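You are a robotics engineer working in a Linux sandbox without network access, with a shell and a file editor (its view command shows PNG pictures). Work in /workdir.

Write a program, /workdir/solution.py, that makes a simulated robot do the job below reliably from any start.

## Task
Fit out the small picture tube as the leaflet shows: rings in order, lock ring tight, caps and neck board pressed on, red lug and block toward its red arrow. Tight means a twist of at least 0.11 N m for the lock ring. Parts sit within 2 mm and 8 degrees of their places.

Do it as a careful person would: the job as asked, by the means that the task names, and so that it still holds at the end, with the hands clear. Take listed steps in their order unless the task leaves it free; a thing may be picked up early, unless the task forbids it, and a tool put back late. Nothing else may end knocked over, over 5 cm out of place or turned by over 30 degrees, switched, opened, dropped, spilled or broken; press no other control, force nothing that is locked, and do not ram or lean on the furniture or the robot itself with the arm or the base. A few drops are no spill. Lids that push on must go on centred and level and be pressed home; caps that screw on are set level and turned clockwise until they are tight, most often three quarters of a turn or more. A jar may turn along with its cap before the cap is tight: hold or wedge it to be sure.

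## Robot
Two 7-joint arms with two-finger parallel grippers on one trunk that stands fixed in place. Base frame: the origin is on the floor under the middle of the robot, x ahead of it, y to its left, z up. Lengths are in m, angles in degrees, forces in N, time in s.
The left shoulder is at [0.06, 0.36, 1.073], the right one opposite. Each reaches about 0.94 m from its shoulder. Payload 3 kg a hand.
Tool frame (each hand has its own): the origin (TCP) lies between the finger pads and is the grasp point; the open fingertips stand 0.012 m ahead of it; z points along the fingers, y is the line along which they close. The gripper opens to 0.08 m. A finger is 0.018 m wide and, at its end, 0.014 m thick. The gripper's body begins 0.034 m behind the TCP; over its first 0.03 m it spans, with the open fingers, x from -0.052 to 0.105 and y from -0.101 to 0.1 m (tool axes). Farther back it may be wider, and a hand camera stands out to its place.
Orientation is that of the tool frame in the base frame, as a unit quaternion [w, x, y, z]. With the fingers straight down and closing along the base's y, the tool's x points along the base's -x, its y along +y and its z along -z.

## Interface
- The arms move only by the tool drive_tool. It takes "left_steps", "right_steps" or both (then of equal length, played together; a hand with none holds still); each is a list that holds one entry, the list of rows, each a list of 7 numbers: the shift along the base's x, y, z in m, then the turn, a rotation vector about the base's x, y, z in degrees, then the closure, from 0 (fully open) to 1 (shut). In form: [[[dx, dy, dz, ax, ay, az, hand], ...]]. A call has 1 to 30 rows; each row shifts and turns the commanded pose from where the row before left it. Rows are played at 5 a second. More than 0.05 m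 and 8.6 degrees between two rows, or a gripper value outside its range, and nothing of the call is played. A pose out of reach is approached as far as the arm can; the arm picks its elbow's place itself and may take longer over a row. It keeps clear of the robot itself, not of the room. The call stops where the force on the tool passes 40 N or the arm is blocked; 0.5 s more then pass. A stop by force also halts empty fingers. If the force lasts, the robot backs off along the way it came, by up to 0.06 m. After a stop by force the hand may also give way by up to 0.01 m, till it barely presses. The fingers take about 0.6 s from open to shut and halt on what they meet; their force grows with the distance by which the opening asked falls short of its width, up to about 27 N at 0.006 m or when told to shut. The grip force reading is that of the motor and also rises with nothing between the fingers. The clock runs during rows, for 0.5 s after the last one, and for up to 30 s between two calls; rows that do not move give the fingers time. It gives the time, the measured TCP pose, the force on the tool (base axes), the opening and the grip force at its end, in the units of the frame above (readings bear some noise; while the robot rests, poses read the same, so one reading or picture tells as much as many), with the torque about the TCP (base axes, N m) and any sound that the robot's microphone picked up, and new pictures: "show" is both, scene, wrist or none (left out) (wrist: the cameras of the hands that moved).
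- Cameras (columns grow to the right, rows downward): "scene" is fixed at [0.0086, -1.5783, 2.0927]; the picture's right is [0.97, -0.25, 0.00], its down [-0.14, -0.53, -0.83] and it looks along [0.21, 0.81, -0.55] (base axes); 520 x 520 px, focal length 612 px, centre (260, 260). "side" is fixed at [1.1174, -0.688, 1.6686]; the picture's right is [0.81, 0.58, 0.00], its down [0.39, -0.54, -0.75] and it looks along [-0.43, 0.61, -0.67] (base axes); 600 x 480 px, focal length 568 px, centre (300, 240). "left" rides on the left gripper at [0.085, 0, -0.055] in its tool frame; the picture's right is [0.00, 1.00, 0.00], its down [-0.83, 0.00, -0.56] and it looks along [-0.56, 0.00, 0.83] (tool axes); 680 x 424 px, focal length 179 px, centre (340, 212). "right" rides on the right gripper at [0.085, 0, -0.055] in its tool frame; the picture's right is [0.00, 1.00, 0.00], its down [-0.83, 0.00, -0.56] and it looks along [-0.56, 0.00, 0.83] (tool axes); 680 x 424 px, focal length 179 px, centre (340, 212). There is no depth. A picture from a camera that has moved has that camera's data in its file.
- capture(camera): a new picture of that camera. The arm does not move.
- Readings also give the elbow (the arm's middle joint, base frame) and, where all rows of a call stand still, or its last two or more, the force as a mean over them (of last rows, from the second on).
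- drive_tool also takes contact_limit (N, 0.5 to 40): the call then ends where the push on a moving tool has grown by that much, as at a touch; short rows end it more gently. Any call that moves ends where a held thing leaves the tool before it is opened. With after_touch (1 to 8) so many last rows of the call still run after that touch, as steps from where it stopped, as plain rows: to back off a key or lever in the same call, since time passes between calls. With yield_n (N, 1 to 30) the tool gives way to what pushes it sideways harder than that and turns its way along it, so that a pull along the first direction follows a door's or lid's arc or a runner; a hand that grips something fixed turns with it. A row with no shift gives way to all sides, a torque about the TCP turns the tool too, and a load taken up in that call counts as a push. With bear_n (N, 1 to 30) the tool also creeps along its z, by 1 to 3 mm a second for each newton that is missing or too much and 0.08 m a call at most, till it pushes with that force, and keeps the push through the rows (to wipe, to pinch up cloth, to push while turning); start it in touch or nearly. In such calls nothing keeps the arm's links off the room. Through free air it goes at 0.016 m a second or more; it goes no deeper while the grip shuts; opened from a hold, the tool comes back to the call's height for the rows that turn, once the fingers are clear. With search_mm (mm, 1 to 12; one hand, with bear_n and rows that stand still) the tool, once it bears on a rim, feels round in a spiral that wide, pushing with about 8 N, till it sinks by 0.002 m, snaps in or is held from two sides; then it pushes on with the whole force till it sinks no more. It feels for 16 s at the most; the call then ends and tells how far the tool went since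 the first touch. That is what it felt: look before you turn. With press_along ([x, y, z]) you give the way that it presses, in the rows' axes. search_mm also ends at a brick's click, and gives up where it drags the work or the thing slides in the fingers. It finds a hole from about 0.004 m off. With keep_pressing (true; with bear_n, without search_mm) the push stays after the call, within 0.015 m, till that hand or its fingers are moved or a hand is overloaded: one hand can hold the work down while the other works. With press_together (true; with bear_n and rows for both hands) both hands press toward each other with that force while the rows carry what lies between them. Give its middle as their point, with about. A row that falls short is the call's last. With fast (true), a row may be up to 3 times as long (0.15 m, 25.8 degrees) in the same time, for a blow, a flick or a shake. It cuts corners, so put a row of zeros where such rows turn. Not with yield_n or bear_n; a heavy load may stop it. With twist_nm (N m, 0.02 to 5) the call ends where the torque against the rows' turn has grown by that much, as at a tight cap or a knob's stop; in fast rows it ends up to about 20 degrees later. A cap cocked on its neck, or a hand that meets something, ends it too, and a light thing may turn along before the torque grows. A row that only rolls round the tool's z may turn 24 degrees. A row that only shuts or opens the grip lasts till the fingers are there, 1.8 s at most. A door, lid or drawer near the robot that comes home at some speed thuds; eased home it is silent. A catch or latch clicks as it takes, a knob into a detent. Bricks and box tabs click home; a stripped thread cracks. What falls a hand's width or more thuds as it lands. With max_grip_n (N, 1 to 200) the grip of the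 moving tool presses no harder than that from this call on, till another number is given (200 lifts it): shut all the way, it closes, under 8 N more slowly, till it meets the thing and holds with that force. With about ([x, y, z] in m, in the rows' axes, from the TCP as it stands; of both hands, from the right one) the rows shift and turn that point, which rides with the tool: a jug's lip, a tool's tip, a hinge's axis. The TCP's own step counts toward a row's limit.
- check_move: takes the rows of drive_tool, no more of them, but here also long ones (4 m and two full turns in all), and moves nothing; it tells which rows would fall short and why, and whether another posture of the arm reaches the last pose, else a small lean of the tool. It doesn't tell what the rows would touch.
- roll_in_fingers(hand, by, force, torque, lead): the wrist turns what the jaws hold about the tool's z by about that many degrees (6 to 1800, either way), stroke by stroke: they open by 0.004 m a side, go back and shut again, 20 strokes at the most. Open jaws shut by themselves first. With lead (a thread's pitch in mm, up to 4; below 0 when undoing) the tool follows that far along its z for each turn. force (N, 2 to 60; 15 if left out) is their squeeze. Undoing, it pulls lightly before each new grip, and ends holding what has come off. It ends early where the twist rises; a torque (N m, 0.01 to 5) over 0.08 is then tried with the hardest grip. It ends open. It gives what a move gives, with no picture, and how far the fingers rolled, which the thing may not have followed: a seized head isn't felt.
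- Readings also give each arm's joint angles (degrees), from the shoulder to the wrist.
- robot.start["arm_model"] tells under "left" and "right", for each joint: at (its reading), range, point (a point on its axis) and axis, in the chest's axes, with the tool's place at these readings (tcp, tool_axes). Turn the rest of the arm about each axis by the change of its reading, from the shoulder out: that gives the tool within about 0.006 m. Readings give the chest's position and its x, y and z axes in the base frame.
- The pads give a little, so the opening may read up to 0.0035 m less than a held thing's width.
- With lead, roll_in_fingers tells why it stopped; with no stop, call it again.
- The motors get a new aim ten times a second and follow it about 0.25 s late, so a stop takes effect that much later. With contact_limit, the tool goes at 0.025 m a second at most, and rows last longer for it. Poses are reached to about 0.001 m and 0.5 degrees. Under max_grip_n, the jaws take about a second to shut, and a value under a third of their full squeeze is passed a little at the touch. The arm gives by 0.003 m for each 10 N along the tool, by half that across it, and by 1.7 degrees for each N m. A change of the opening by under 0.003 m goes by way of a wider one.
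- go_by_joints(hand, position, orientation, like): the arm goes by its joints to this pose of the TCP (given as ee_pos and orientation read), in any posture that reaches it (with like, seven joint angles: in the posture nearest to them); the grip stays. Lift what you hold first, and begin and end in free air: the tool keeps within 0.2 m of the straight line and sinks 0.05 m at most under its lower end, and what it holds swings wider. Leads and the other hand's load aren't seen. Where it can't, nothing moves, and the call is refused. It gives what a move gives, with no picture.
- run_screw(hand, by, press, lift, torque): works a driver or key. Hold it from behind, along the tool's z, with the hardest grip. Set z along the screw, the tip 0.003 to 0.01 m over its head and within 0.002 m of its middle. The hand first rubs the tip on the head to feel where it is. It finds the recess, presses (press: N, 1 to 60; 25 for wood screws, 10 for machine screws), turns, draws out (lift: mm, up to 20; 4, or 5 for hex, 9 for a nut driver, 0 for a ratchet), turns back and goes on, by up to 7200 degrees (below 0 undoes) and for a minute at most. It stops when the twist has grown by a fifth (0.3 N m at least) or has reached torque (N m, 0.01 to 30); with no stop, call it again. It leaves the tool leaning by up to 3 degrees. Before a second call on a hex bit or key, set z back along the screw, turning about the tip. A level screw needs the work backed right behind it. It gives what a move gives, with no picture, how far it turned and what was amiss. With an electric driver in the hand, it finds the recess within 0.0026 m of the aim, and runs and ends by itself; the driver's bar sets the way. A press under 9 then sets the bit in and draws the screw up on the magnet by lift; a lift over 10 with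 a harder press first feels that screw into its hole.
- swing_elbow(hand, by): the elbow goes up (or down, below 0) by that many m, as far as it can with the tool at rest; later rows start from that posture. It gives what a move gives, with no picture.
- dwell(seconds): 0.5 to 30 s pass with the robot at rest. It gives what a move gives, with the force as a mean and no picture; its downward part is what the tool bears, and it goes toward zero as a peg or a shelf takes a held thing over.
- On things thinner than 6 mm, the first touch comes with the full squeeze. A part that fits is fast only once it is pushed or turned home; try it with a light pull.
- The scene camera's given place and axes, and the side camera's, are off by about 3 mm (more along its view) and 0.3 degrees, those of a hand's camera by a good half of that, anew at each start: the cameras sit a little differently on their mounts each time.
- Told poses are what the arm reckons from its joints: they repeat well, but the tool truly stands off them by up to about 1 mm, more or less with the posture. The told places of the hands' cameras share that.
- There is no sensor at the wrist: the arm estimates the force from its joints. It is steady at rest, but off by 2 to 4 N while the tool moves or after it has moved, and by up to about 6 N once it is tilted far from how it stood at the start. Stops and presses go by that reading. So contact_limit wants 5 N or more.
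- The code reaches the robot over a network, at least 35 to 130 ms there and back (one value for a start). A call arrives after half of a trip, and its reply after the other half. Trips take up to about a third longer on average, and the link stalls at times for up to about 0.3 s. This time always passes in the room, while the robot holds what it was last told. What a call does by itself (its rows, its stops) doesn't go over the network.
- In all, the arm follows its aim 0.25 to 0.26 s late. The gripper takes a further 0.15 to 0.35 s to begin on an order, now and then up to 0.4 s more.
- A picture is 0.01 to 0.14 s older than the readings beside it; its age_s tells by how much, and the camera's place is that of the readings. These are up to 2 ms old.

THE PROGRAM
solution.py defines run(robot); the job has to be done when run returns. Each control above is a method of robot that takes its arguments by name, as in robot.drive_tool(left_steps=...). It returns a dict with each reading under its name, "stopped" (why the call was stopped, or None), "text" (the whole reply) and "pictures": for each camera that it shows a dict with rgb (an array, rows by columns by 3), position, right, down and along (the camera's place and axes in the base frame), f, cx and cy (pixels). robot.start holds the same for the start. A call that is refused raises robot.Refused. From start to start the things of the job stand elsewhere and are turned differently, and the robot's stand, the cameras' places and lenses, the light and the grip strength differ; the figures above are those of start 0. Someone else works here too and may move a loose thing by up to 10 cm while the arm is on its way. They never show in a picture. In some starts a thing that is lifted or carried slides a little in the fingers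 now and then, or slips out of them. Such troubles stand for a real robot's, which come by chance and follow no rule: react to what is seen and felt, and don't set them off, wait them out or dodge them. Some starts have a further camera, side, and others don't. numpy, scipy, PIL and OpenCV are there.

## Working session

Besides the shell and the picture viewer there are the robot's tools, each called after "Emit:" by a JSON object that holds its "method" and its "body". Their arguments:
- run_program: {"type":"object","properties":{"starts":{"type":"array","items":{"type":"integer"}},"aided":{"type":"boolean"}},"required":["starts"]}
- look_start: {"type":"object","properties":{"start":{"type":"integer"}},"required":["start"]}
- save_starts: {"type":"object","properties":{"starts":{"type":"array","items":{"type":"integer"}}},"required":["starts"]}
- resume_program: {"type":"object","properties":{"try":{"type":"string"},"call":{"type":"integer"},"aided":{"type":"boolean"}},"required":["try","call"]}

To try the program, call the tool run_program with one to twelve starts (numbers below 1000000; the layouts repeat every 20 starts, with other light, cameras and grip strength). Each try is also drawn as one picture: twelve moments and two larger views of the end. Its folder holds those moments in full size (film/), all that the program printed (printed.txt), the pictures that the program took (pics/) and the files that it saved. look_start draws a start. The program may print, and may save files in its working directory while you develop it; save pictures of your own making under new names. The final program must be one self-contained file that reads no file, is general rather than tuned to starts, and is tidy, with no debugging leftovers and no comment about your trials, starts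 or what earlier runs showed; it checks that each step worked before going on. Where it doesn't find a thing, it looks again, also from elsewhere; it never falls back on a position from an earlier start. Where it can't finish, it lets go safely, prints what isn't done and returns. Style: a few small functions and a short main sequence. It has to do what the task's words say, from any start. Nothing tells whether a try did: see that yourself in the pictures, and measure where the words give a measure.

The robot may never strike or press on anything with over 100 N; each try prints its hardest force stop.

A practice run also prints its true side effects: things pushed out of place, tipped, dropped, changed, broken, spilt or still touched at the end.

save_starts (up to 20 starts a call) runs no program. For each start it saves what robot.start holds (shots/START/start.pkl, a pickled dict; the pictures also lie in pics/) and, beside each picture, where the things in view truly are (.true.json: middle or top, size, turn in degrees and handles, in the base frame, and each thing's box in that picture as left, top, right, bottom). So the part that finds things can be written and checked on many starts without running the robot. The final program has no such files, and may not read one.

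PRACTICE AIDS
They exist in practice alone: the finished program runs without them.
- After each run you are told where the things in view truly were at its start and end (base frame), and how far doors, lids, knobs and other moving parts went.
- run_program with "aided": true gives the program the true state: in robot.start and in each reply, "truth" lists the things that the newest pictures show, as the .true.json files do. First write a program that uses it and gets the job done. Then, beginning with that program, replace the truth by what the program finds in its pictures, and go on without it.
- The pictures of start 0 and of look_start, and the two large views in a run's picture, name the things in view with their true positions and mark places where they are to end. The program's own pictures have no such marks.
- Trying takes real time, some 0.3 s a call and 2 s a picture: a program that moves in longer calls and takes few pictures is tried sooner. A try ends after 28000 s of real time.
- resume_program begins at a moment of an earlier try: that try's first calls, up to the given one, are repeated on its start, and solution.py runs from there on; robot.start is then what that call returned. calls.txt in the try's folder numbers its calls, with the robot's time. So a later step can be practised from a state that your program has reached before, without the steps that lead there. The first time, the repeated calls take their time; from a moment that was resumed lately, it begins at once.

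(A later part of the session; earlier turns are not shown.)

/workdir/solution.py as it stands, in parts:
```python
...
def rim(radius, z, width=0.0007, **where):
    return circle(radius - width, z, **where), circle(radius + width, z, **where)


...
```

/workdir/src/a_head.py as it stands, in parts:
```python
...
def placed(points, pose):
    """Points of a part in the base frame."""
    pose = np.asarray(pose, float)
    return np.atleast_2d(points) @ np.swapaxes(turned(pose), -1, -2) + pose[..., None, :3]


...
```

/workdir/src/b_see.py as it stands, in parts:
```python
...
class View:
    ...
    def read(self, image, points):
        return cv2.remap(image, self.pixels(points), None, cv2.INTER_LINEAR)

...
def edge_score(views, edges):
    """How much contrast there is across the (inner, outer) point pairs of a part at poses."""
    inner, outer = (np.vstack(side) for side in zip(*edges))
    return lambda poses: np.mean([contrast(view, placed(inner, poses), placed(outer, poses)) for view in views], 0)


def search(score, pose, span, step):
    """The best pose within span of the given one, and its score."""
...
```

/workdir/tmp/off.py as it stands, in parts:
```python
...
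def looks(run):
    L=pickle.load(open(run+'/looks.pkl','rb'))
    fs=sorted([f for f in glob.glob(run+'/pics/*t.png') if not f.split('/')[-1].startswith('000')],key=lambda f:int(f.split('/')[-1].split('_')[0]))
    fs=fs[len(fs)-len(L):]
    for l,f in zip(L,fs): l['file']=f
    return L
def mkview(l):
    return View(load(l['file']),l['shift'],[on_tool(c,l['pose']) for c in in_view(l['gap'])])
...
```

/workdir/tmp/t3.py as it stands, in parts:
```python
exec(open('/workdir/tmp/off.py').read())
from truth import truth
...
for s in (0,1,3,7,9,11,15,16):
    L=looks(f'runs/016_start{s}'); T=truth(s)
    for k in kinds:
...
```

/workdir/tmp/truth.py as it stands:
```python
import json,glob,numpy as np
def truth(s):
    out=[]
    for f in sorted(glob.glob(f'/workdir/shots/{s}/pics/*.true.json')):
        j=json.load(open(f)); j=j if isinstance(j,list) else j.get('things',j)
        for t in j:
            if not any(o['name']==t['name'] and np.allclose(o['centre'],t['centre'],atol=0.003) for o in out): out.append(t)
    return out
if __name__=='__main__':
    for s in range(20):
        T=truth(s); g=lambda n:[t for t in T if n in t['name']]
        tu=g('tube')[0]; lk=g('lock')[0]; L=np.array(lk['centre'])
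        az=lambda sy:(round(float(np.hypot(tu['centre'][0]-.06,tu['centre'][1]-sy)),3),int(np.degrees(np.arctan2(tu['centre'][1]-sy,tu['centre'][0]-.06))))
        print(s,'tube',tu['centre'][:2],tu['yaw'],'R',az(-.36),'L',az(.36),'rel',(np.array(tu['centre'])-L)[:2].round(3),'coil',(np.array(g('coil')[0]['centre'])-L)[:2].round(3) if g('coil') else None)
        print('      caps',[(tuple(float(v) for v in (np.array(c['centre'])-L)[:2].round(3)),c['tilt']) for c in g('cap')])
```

View /workdir/tmp/a.png

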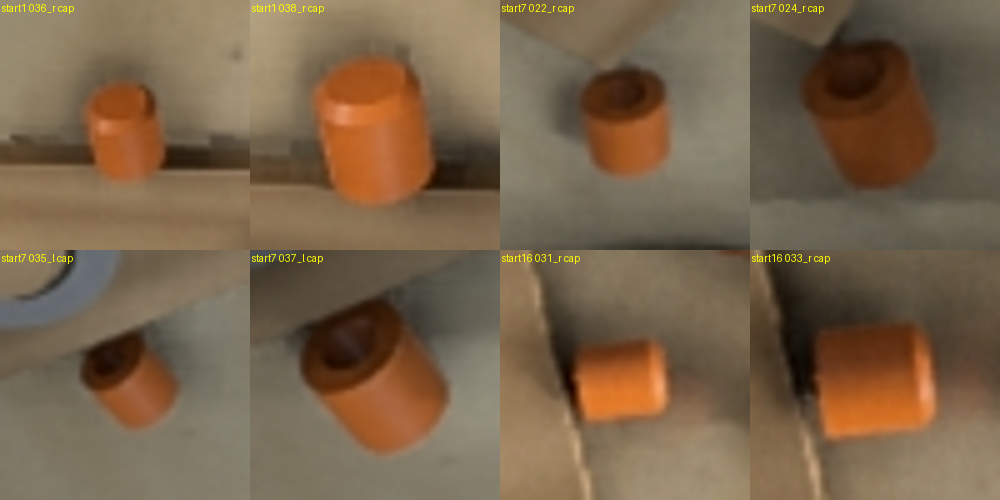

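```bash
cd /workdir; python3 tmp/t3.py tube,coil,board,yoke,grey,purple,black | sort -k2,2 -s
```

```text
0 black r 0.48 [-0.8 -0.9 -1.1] 0.0 | 0.50 [-0.6 -0.7] 0.0
1 black r 0.40 [ 1.3 -2.2 -1.4] 0.0 | 0.46 [ 1.5 -2.3] 0.0
3 black r 0.36 [-0.7  2.  -2.1] 0.0 | 0.41 [-0.7  1.6] 0.0
7 black l 0.37 [ 0.7 -0.3 -1.8] 0.0 | 0.45 [ 0.8 -0.2] 0.0
9 black r 0.43 [ 0.8  1.5 -1.1] 0.0 | 0.53 [0.9 1.4] 0.0
11 black r 0.37 [-0.8 -1.1 -3.4] 0.0 | 0.41 [-0.7 -1.5] 0.0
15 black r 0.43 [ 0.8  0.2 -0.5] 0.0 | 0.46 [0.8 0.3] 0.0
0 board l 0.36 [-1.2  0.6  1.2] -0.4 | 0.38 [0.3 0.8] 0.1
1 board l 0.22 [-1.3 -0.5  1.4] 0.3 | 0.09 [ 0.9 -1. ] -1.6
3 board l 0.33 [-0.5 -0.5  1.2] 0.2 | 0.35 [ 0.4 -0.5] 0.3
7 board l 0.34 [-1.3 -0.1  0.9] -0.2 | 0.39 [-0.6 -0.3] -0.2
11 board l 0.23 [-1.9 -1.1  2.2] 0.2 | 0.13 [-2.  4.] -2.0
15 board l 0.38 [-0.4 -0.4  1. ] -0.3 | 0.42 [0.2 0. ] 0.5
16 board l 0.30 [0.7 1.8 0.2] 0.1 | 0.33 [0.8 1.9] 0.1
0 coil l 0.33 [-0.4  0.9 -1.1] 0.1 | 0.28 [-0.4  1.9] 0.1
3 coil l 0.30 [ 0.2 -1.1 -0.2] 0.4 | 0.29 [ 0.1 -0.6] 0.4
15 coil l 0.25 [-0.4 -0.8  0.3] -0.3 | 0.31 [ 0.1 -1.6] -0.3
16 coil l 0.32 [1.5 0.7 0.3] 0.0 | 0.33 [1.4 0.6] 0.0
0 grey r 0.52 [-1.  -0.8 -0.8] 0.0 | 0.56 [-1.1 -0.8] 0.0
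1 grey r 0.43 [ 1.7 -1.6 -1.1] 0.0 | 0.45 [ 1.8 -1.8] 0.0
3 grey l 0.32 [ 0.  -0.6 -2.6] 0.0 | 0.37 [ 0.4 -0.3] 0.0
7 grey r 0.36 [ 0.2  1.5 -1.9] 0.0 | 0.43 [0.3 1.4] 0.0
9 grey r 0.44 [ 1.2  1.1 -1.6] 0.0 | 0.54 [1.4 0.9] 0.0
11 grey r 0.34 [-0.8 -1.4 -1.6] 0.0 | 0.40 [-0.6 -1.6] 0.0
15 grey r 0.41 [ 0.8 -0.4 -0.1] 0.0 | 0.50 [ 0.8 -0.6] 0.0
16 grey r 0.39 [ 0.1  0.9 -0.5] 0.0 | 0.44 [0.2 0.9] 0.0
0 purple r 0.45 [-1.2 -1.3 -0.7] 0.0 | 0.51 [-1.2 -1.2] 0.0
1 purple r 0.33 [ 1.6 -0.9 -1.6] 0.0 | 0.40 [ 1.6 -1.1] 0.0
3 purple r 0.36 [ 0.1  1.8 -1.3] 0.0 | 0.43 [0.2 1.6] 0.0
7 purple r 0.32 [ 0.2  1.2 -2. ] 0.0 | 0.38 [0.6 0.9] 0.0
9 purple r 0.42 [ 1.2  2.  -1.1] 0.0 | 0.48 [1.2 1.8] 0.0
11 purple r 0.30 [-0.7 -0.9 -1.9] 0.0 | 0.35 [-0.5 -1.2] 0.0
15 purple r 0.37 [ 0.2 -0.1 -0.4] 0.0 | 0.45 [ 0.2 -0.1] 0.0
16 purple r 0.33 [ 0.2  0.6 -0.8] 0.0 | 0.38 [0.3 0.6] 0.0
0 tube l 0.39 [1.4 1.3 0. ] -0.7 | 0.39 [1.4 1.3] -0.7
1 tube l 0.39 [0.  1.1 0. ] -0.6 | 0.39 [0.  1.1] -0.6
3 tube l 0.33 [-0.1 -0.3  0. ] 0.2 | 0.33 [-0.1 -0.3] 0.2
7 tube l 0.35 [-0.5 -0.7  0. ] 0.5 | 0.35 [-0.5 -0.7] 0.5
9 tube l 0.31 [-1.7 -1.3  0. ] -0.4 | 0.31 [-1.7 -1.3] -0.4
11 tube l 0.37 [0.8 0.8 0. ] 0.3 | 0.37 [0.8 0.8] 0.3
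15 tube l 0.35 [0.2 0.3 0. ] 0.2 | 0.35 [0.2 0.3] 0.2
16 tube l 0.33 [ 1.2 -0.6  0. ] 1.9 | 0.33 [ 1.2 -0.6] 1.9
0 yoke l 0.42 [ 5.4  1.5 -9.9] 0.0 | 0.35 [1.9 0.7] 0.0
1 yoke l 0.46 [ 4.7  1.  -9.9] 0.0 | 0.36 [ 1.7 -0.7] 0.0
3 yoke l 0.37 [ 3.9  0.5 -7.3] 0.0 | 0.34 [ 0.8 -2.6] 0.0
7 yoke l 0.41 [ 5.  -0.8 -7.8] 0.0 | 0.35 [ 2.  -2.5] 0.0
9 yoke l 0.34 [ 3.7 -1.3 -7.9] 0.0 | 0.32 [-0.5 -3. ] 0.0
11 yoke l 0.36 [ 4.2 -3.2  3.9] 0.0 | 0.38 [ 1.7 -0.5] 0.0
15 yoke l 0.42 [ 4.8  0.6 -8.7] 0.0 | 0.39 [ 2.9 -2.2] 0.0
16 yoke l 0.31 [2.9 0.8 3.8] 0.0 | 0.35 [2.2 1.2] 0.0
```

View /workdir/tmp/a.png

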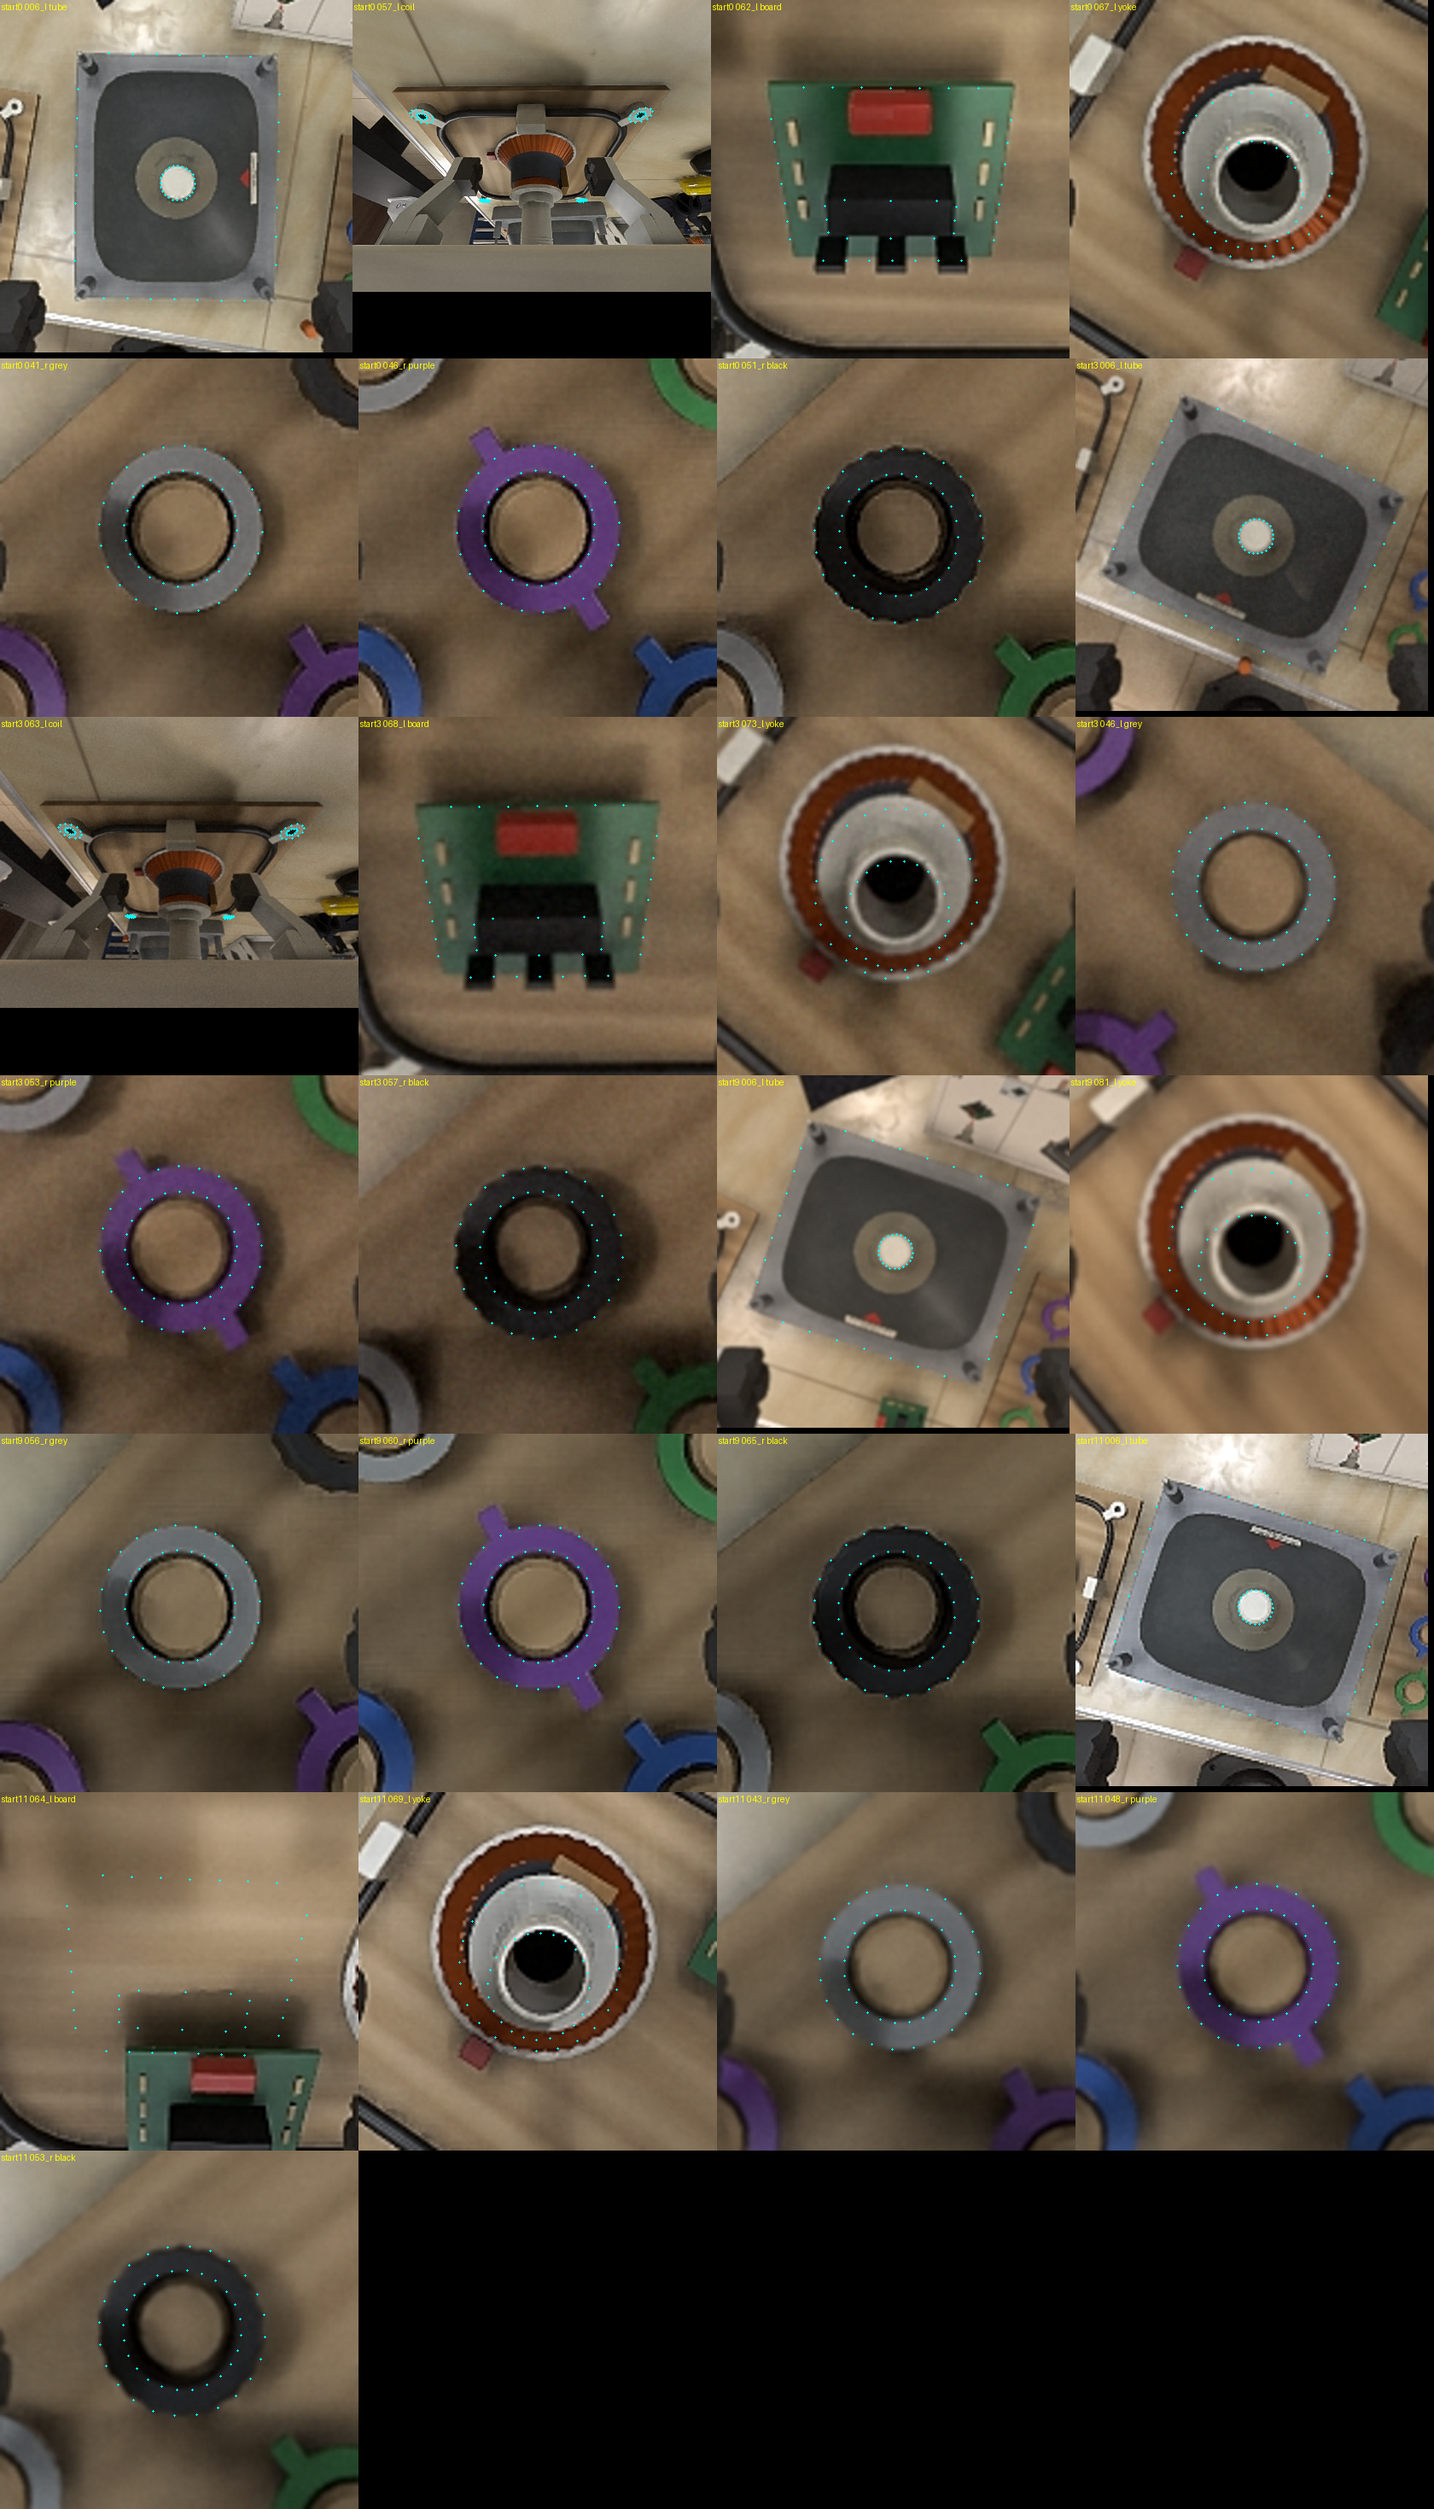

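```bash
cd /workdir; cat > tmp/t4.py <<'E'
exec(open('/workdir/tmp/off.py').read())
from truth import truth
R=np.arange(0.008,0.056,0.00025); Z=np.arange(-0.004,0.104,0.002); M=0; prof=[]
for s in (0,1,3,7,9,11,15):
    L=looks(f'runs/016_start{s}'); T=truth(s)
    t=[t for t in T if 'yoke' in t['name']][0]; a=np.radians(t['yaw']); c=np.array(t['centre'][:2])+0.005*np.array([-np.sin(a),np.cos(a)])
    V=[mkview(l) for l in L if l['tag']=='yoke']
    p,_=search(edge_score(V,[rim(0.05,0.003)]),np.array([*c,0.908,0,0]),(0.003,0.003,0,0,0),(0.001,0.001,1,1,1)); print((p[:2]-c)*1000,end=' ')
    M=M+np.array([[edge_score(V,[rim(r,z,0.0004)])(p[None])[0] for r in R] for z in Z])
    t=[t for t in T if 'tube' in t['name']][0]; v=mkview([l for l in L if l['tag']=='tube'][0])
    p,_=search(edge_score([v],EDGES['tube']),np.array([*t['centre'][:2],0.9,t['yaw'],0]),(0.003,0.003,0,2,0),(0.001,0.001,1,.5,1))
    rr=np.arange(0.07,0.14,0.00025); o=[]
    for an in range(0,360,10):
        P=placed(np.outer(rr,[np.cos(np.radians(an)),np.sin(np.radians(an)),0])+(0,0,0.05),p)[None]
        g=v.read(v.rgb,P)[0].mean(1); lim=min(0.121/max(abs(np.cos(np.radians(an))),1e-3),0.097/max(abs(np.sin(np.radians(an))),1e-3),0.13)
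        d=np.nan_to_num(g[8:]-g[:-8])*(rr[4:-4]<lim)*(rr[4:-4]>0.083); o.append(rr[4:-4][d.argmax()])
    prof.append(o)
M/=7
from scipy.ndimage import maximum_filter
for i,j in zip(*np.where((M==maximum_filter(M,(9,9)))&(M>0.12))): print('\nr %.4f z %.3f %.2f'%(R[j],Z[i],M[i,j]),end='')
m=np.median(prof,0); print(); print((m*1000).round(1))
from scipy.optimize import least_squares
an=np.radians(np.arange(0,360,10)); f=lambda p:(abs(np.cos(an)/p[0])**p[2]+abs(np.sin(an)/p[1])**p[2])**(-1/p[2])-m
r=least_squares(f,[0.11,0.087,4],loss='soft_l1',f_scale=0.0005); print(r.x,(r.fun*1000).round(1))
E
python3 tmp/t4.py
```

```text
[-2.375 -2.   ] [-0.1875  1.    ] [-4.0625 -2.625 ] [-3.5312  2.25  ] [ 3.0625 -4.    ] [-2.9375  1.7813] [-3.6875  1.9062] 
r 0.0470 z 0.000 0.18
r 0.0310 z 0.020 0.17
r 0.0420 z 0.030 0.17
r 0.0088 z 0.036 0.18
r 0.0303 z 0.036 0.16
r 0.0275 z 0.048 0.18
r 0.0100 z 0.052 0.19
r 0.0293 z 0.060 0.19
r 0.0120 z 0.072 0.21
r 0.0253 z 0.074 0.21
r 0.0090 z 0.082 0.21
r 0.0128 z 0.086 0.20
r 0.0105 z 0.096 0.23
r 0.0143 z 0.098 0.20
r 0.0080 z 0.102 0.20
[111.5 113.5 117.  121.5 119.  110.  100.3  93.   88.8  87.3  88.8  92.5  99.8 110.  119.3 122.  117.8 112.8 110.5 112.8 117.  121.8 119.5 109.8  99.8  92.8  90.   88.8  83.   92.   99.8 109.3 119.3
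 121.3 117.3 112.8]
[0.1112 0.0872 4.3206] [-0.3 -0.7  0.3  0.   0.2 -0.1 -0.3 -0.3 -0.2 -0.  -0.2  0.2  0.2 -0.1 -0.  -0.5 -0.4  0.1  0.7  0.1  0.3 -0.2 -0.3  0.2  0.2 -0.  -1.5 -1.5  5.5  0.7  0.2  0.7 -0.   0.3  0.1  0.1]
```

```bash
cd /workdir; cat > tmp/t4.py <<'E'
exec(open('/workdir/tmp/off.py').read())
from truth import truth
R=np.arange(0.008,0.056,0.00025); Z=np.arange(-0.004,0.104,0.002); M=0; ims=[]
for s in (0,1,3,7,9,11,15):
    L=looks(f'runs/016_start{s}'); T=truth(s)
    t=[t for t in T if 'yoke' in t['name']][0]; a=np.radians(t['yaw']); c=np.array(t['centre'][:2])+0.005*np.array([-np.sin(a),np.cos(a)])*0
    ls=[l for l in L if l['tag']=='yoke']; V=[mkview(l) for l in ls]
    res=[(*search(edge_score(V,[rim(r,0.003)]),np.array([*c,0.908,0,0]),(0.007,0.007,0,0,0),(0.001,0.001,1,1,1)),r) for r in np.arange(0.042,0.052,0.0005)]
    p,b,r=max(res,key=lambda x:x[1]); print((p[:2]-c)*1000,r,'%.2f'%b,t['size'])
    M=M+np.array([[edge_score(V,[rim(r,z,0.0004)])(p[None])[0] for r in R] for z in Z])
M/=7
from scipy.ndimage import maximum_filter
for i,j in zip(*np.where((M==maximum_filter(M,(13,9)))&(M>0.2))): print('r %.4f z %.3f %.2f'%(R[j],Z[i],M[i,j]))
E
python3 tmp/t4.py
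```

```text
[5.375  1.1875] 0.04650000000000001 0.55 [0.1, 0.11, 0.095]
[4.5 0.5] 0.04650000000000001 0.60 [0.1, 0.11, 0.095]
[4.3437 1.0313] 0.046000000000000006 0.51 [0.1, 0.11, 0.095]
[ 5.625  -0.9375] 0.046000000000000006 0.54 [0.1, 0.11, 0.095]
[ 3.9375 -2.0625] 0.046000000000000006 0.45 [0.1, 0.11, 0.095]
[ 5.5    -0.3125] 0.04650000000000001 0.66 [0.1, 0.11, 0.095]
[5.4063 0.5   ] 0.046000000000000006 0.57 [0.1, 0.11, 0.095]
r 0.0460 z 0.004 0.36
r 0.0318 z 0.030 0.21
r 0.0278 z 0.048 0.40
r 0.0085 z 0.060 0.42
r 0.0105 z 0.096 0.58
```

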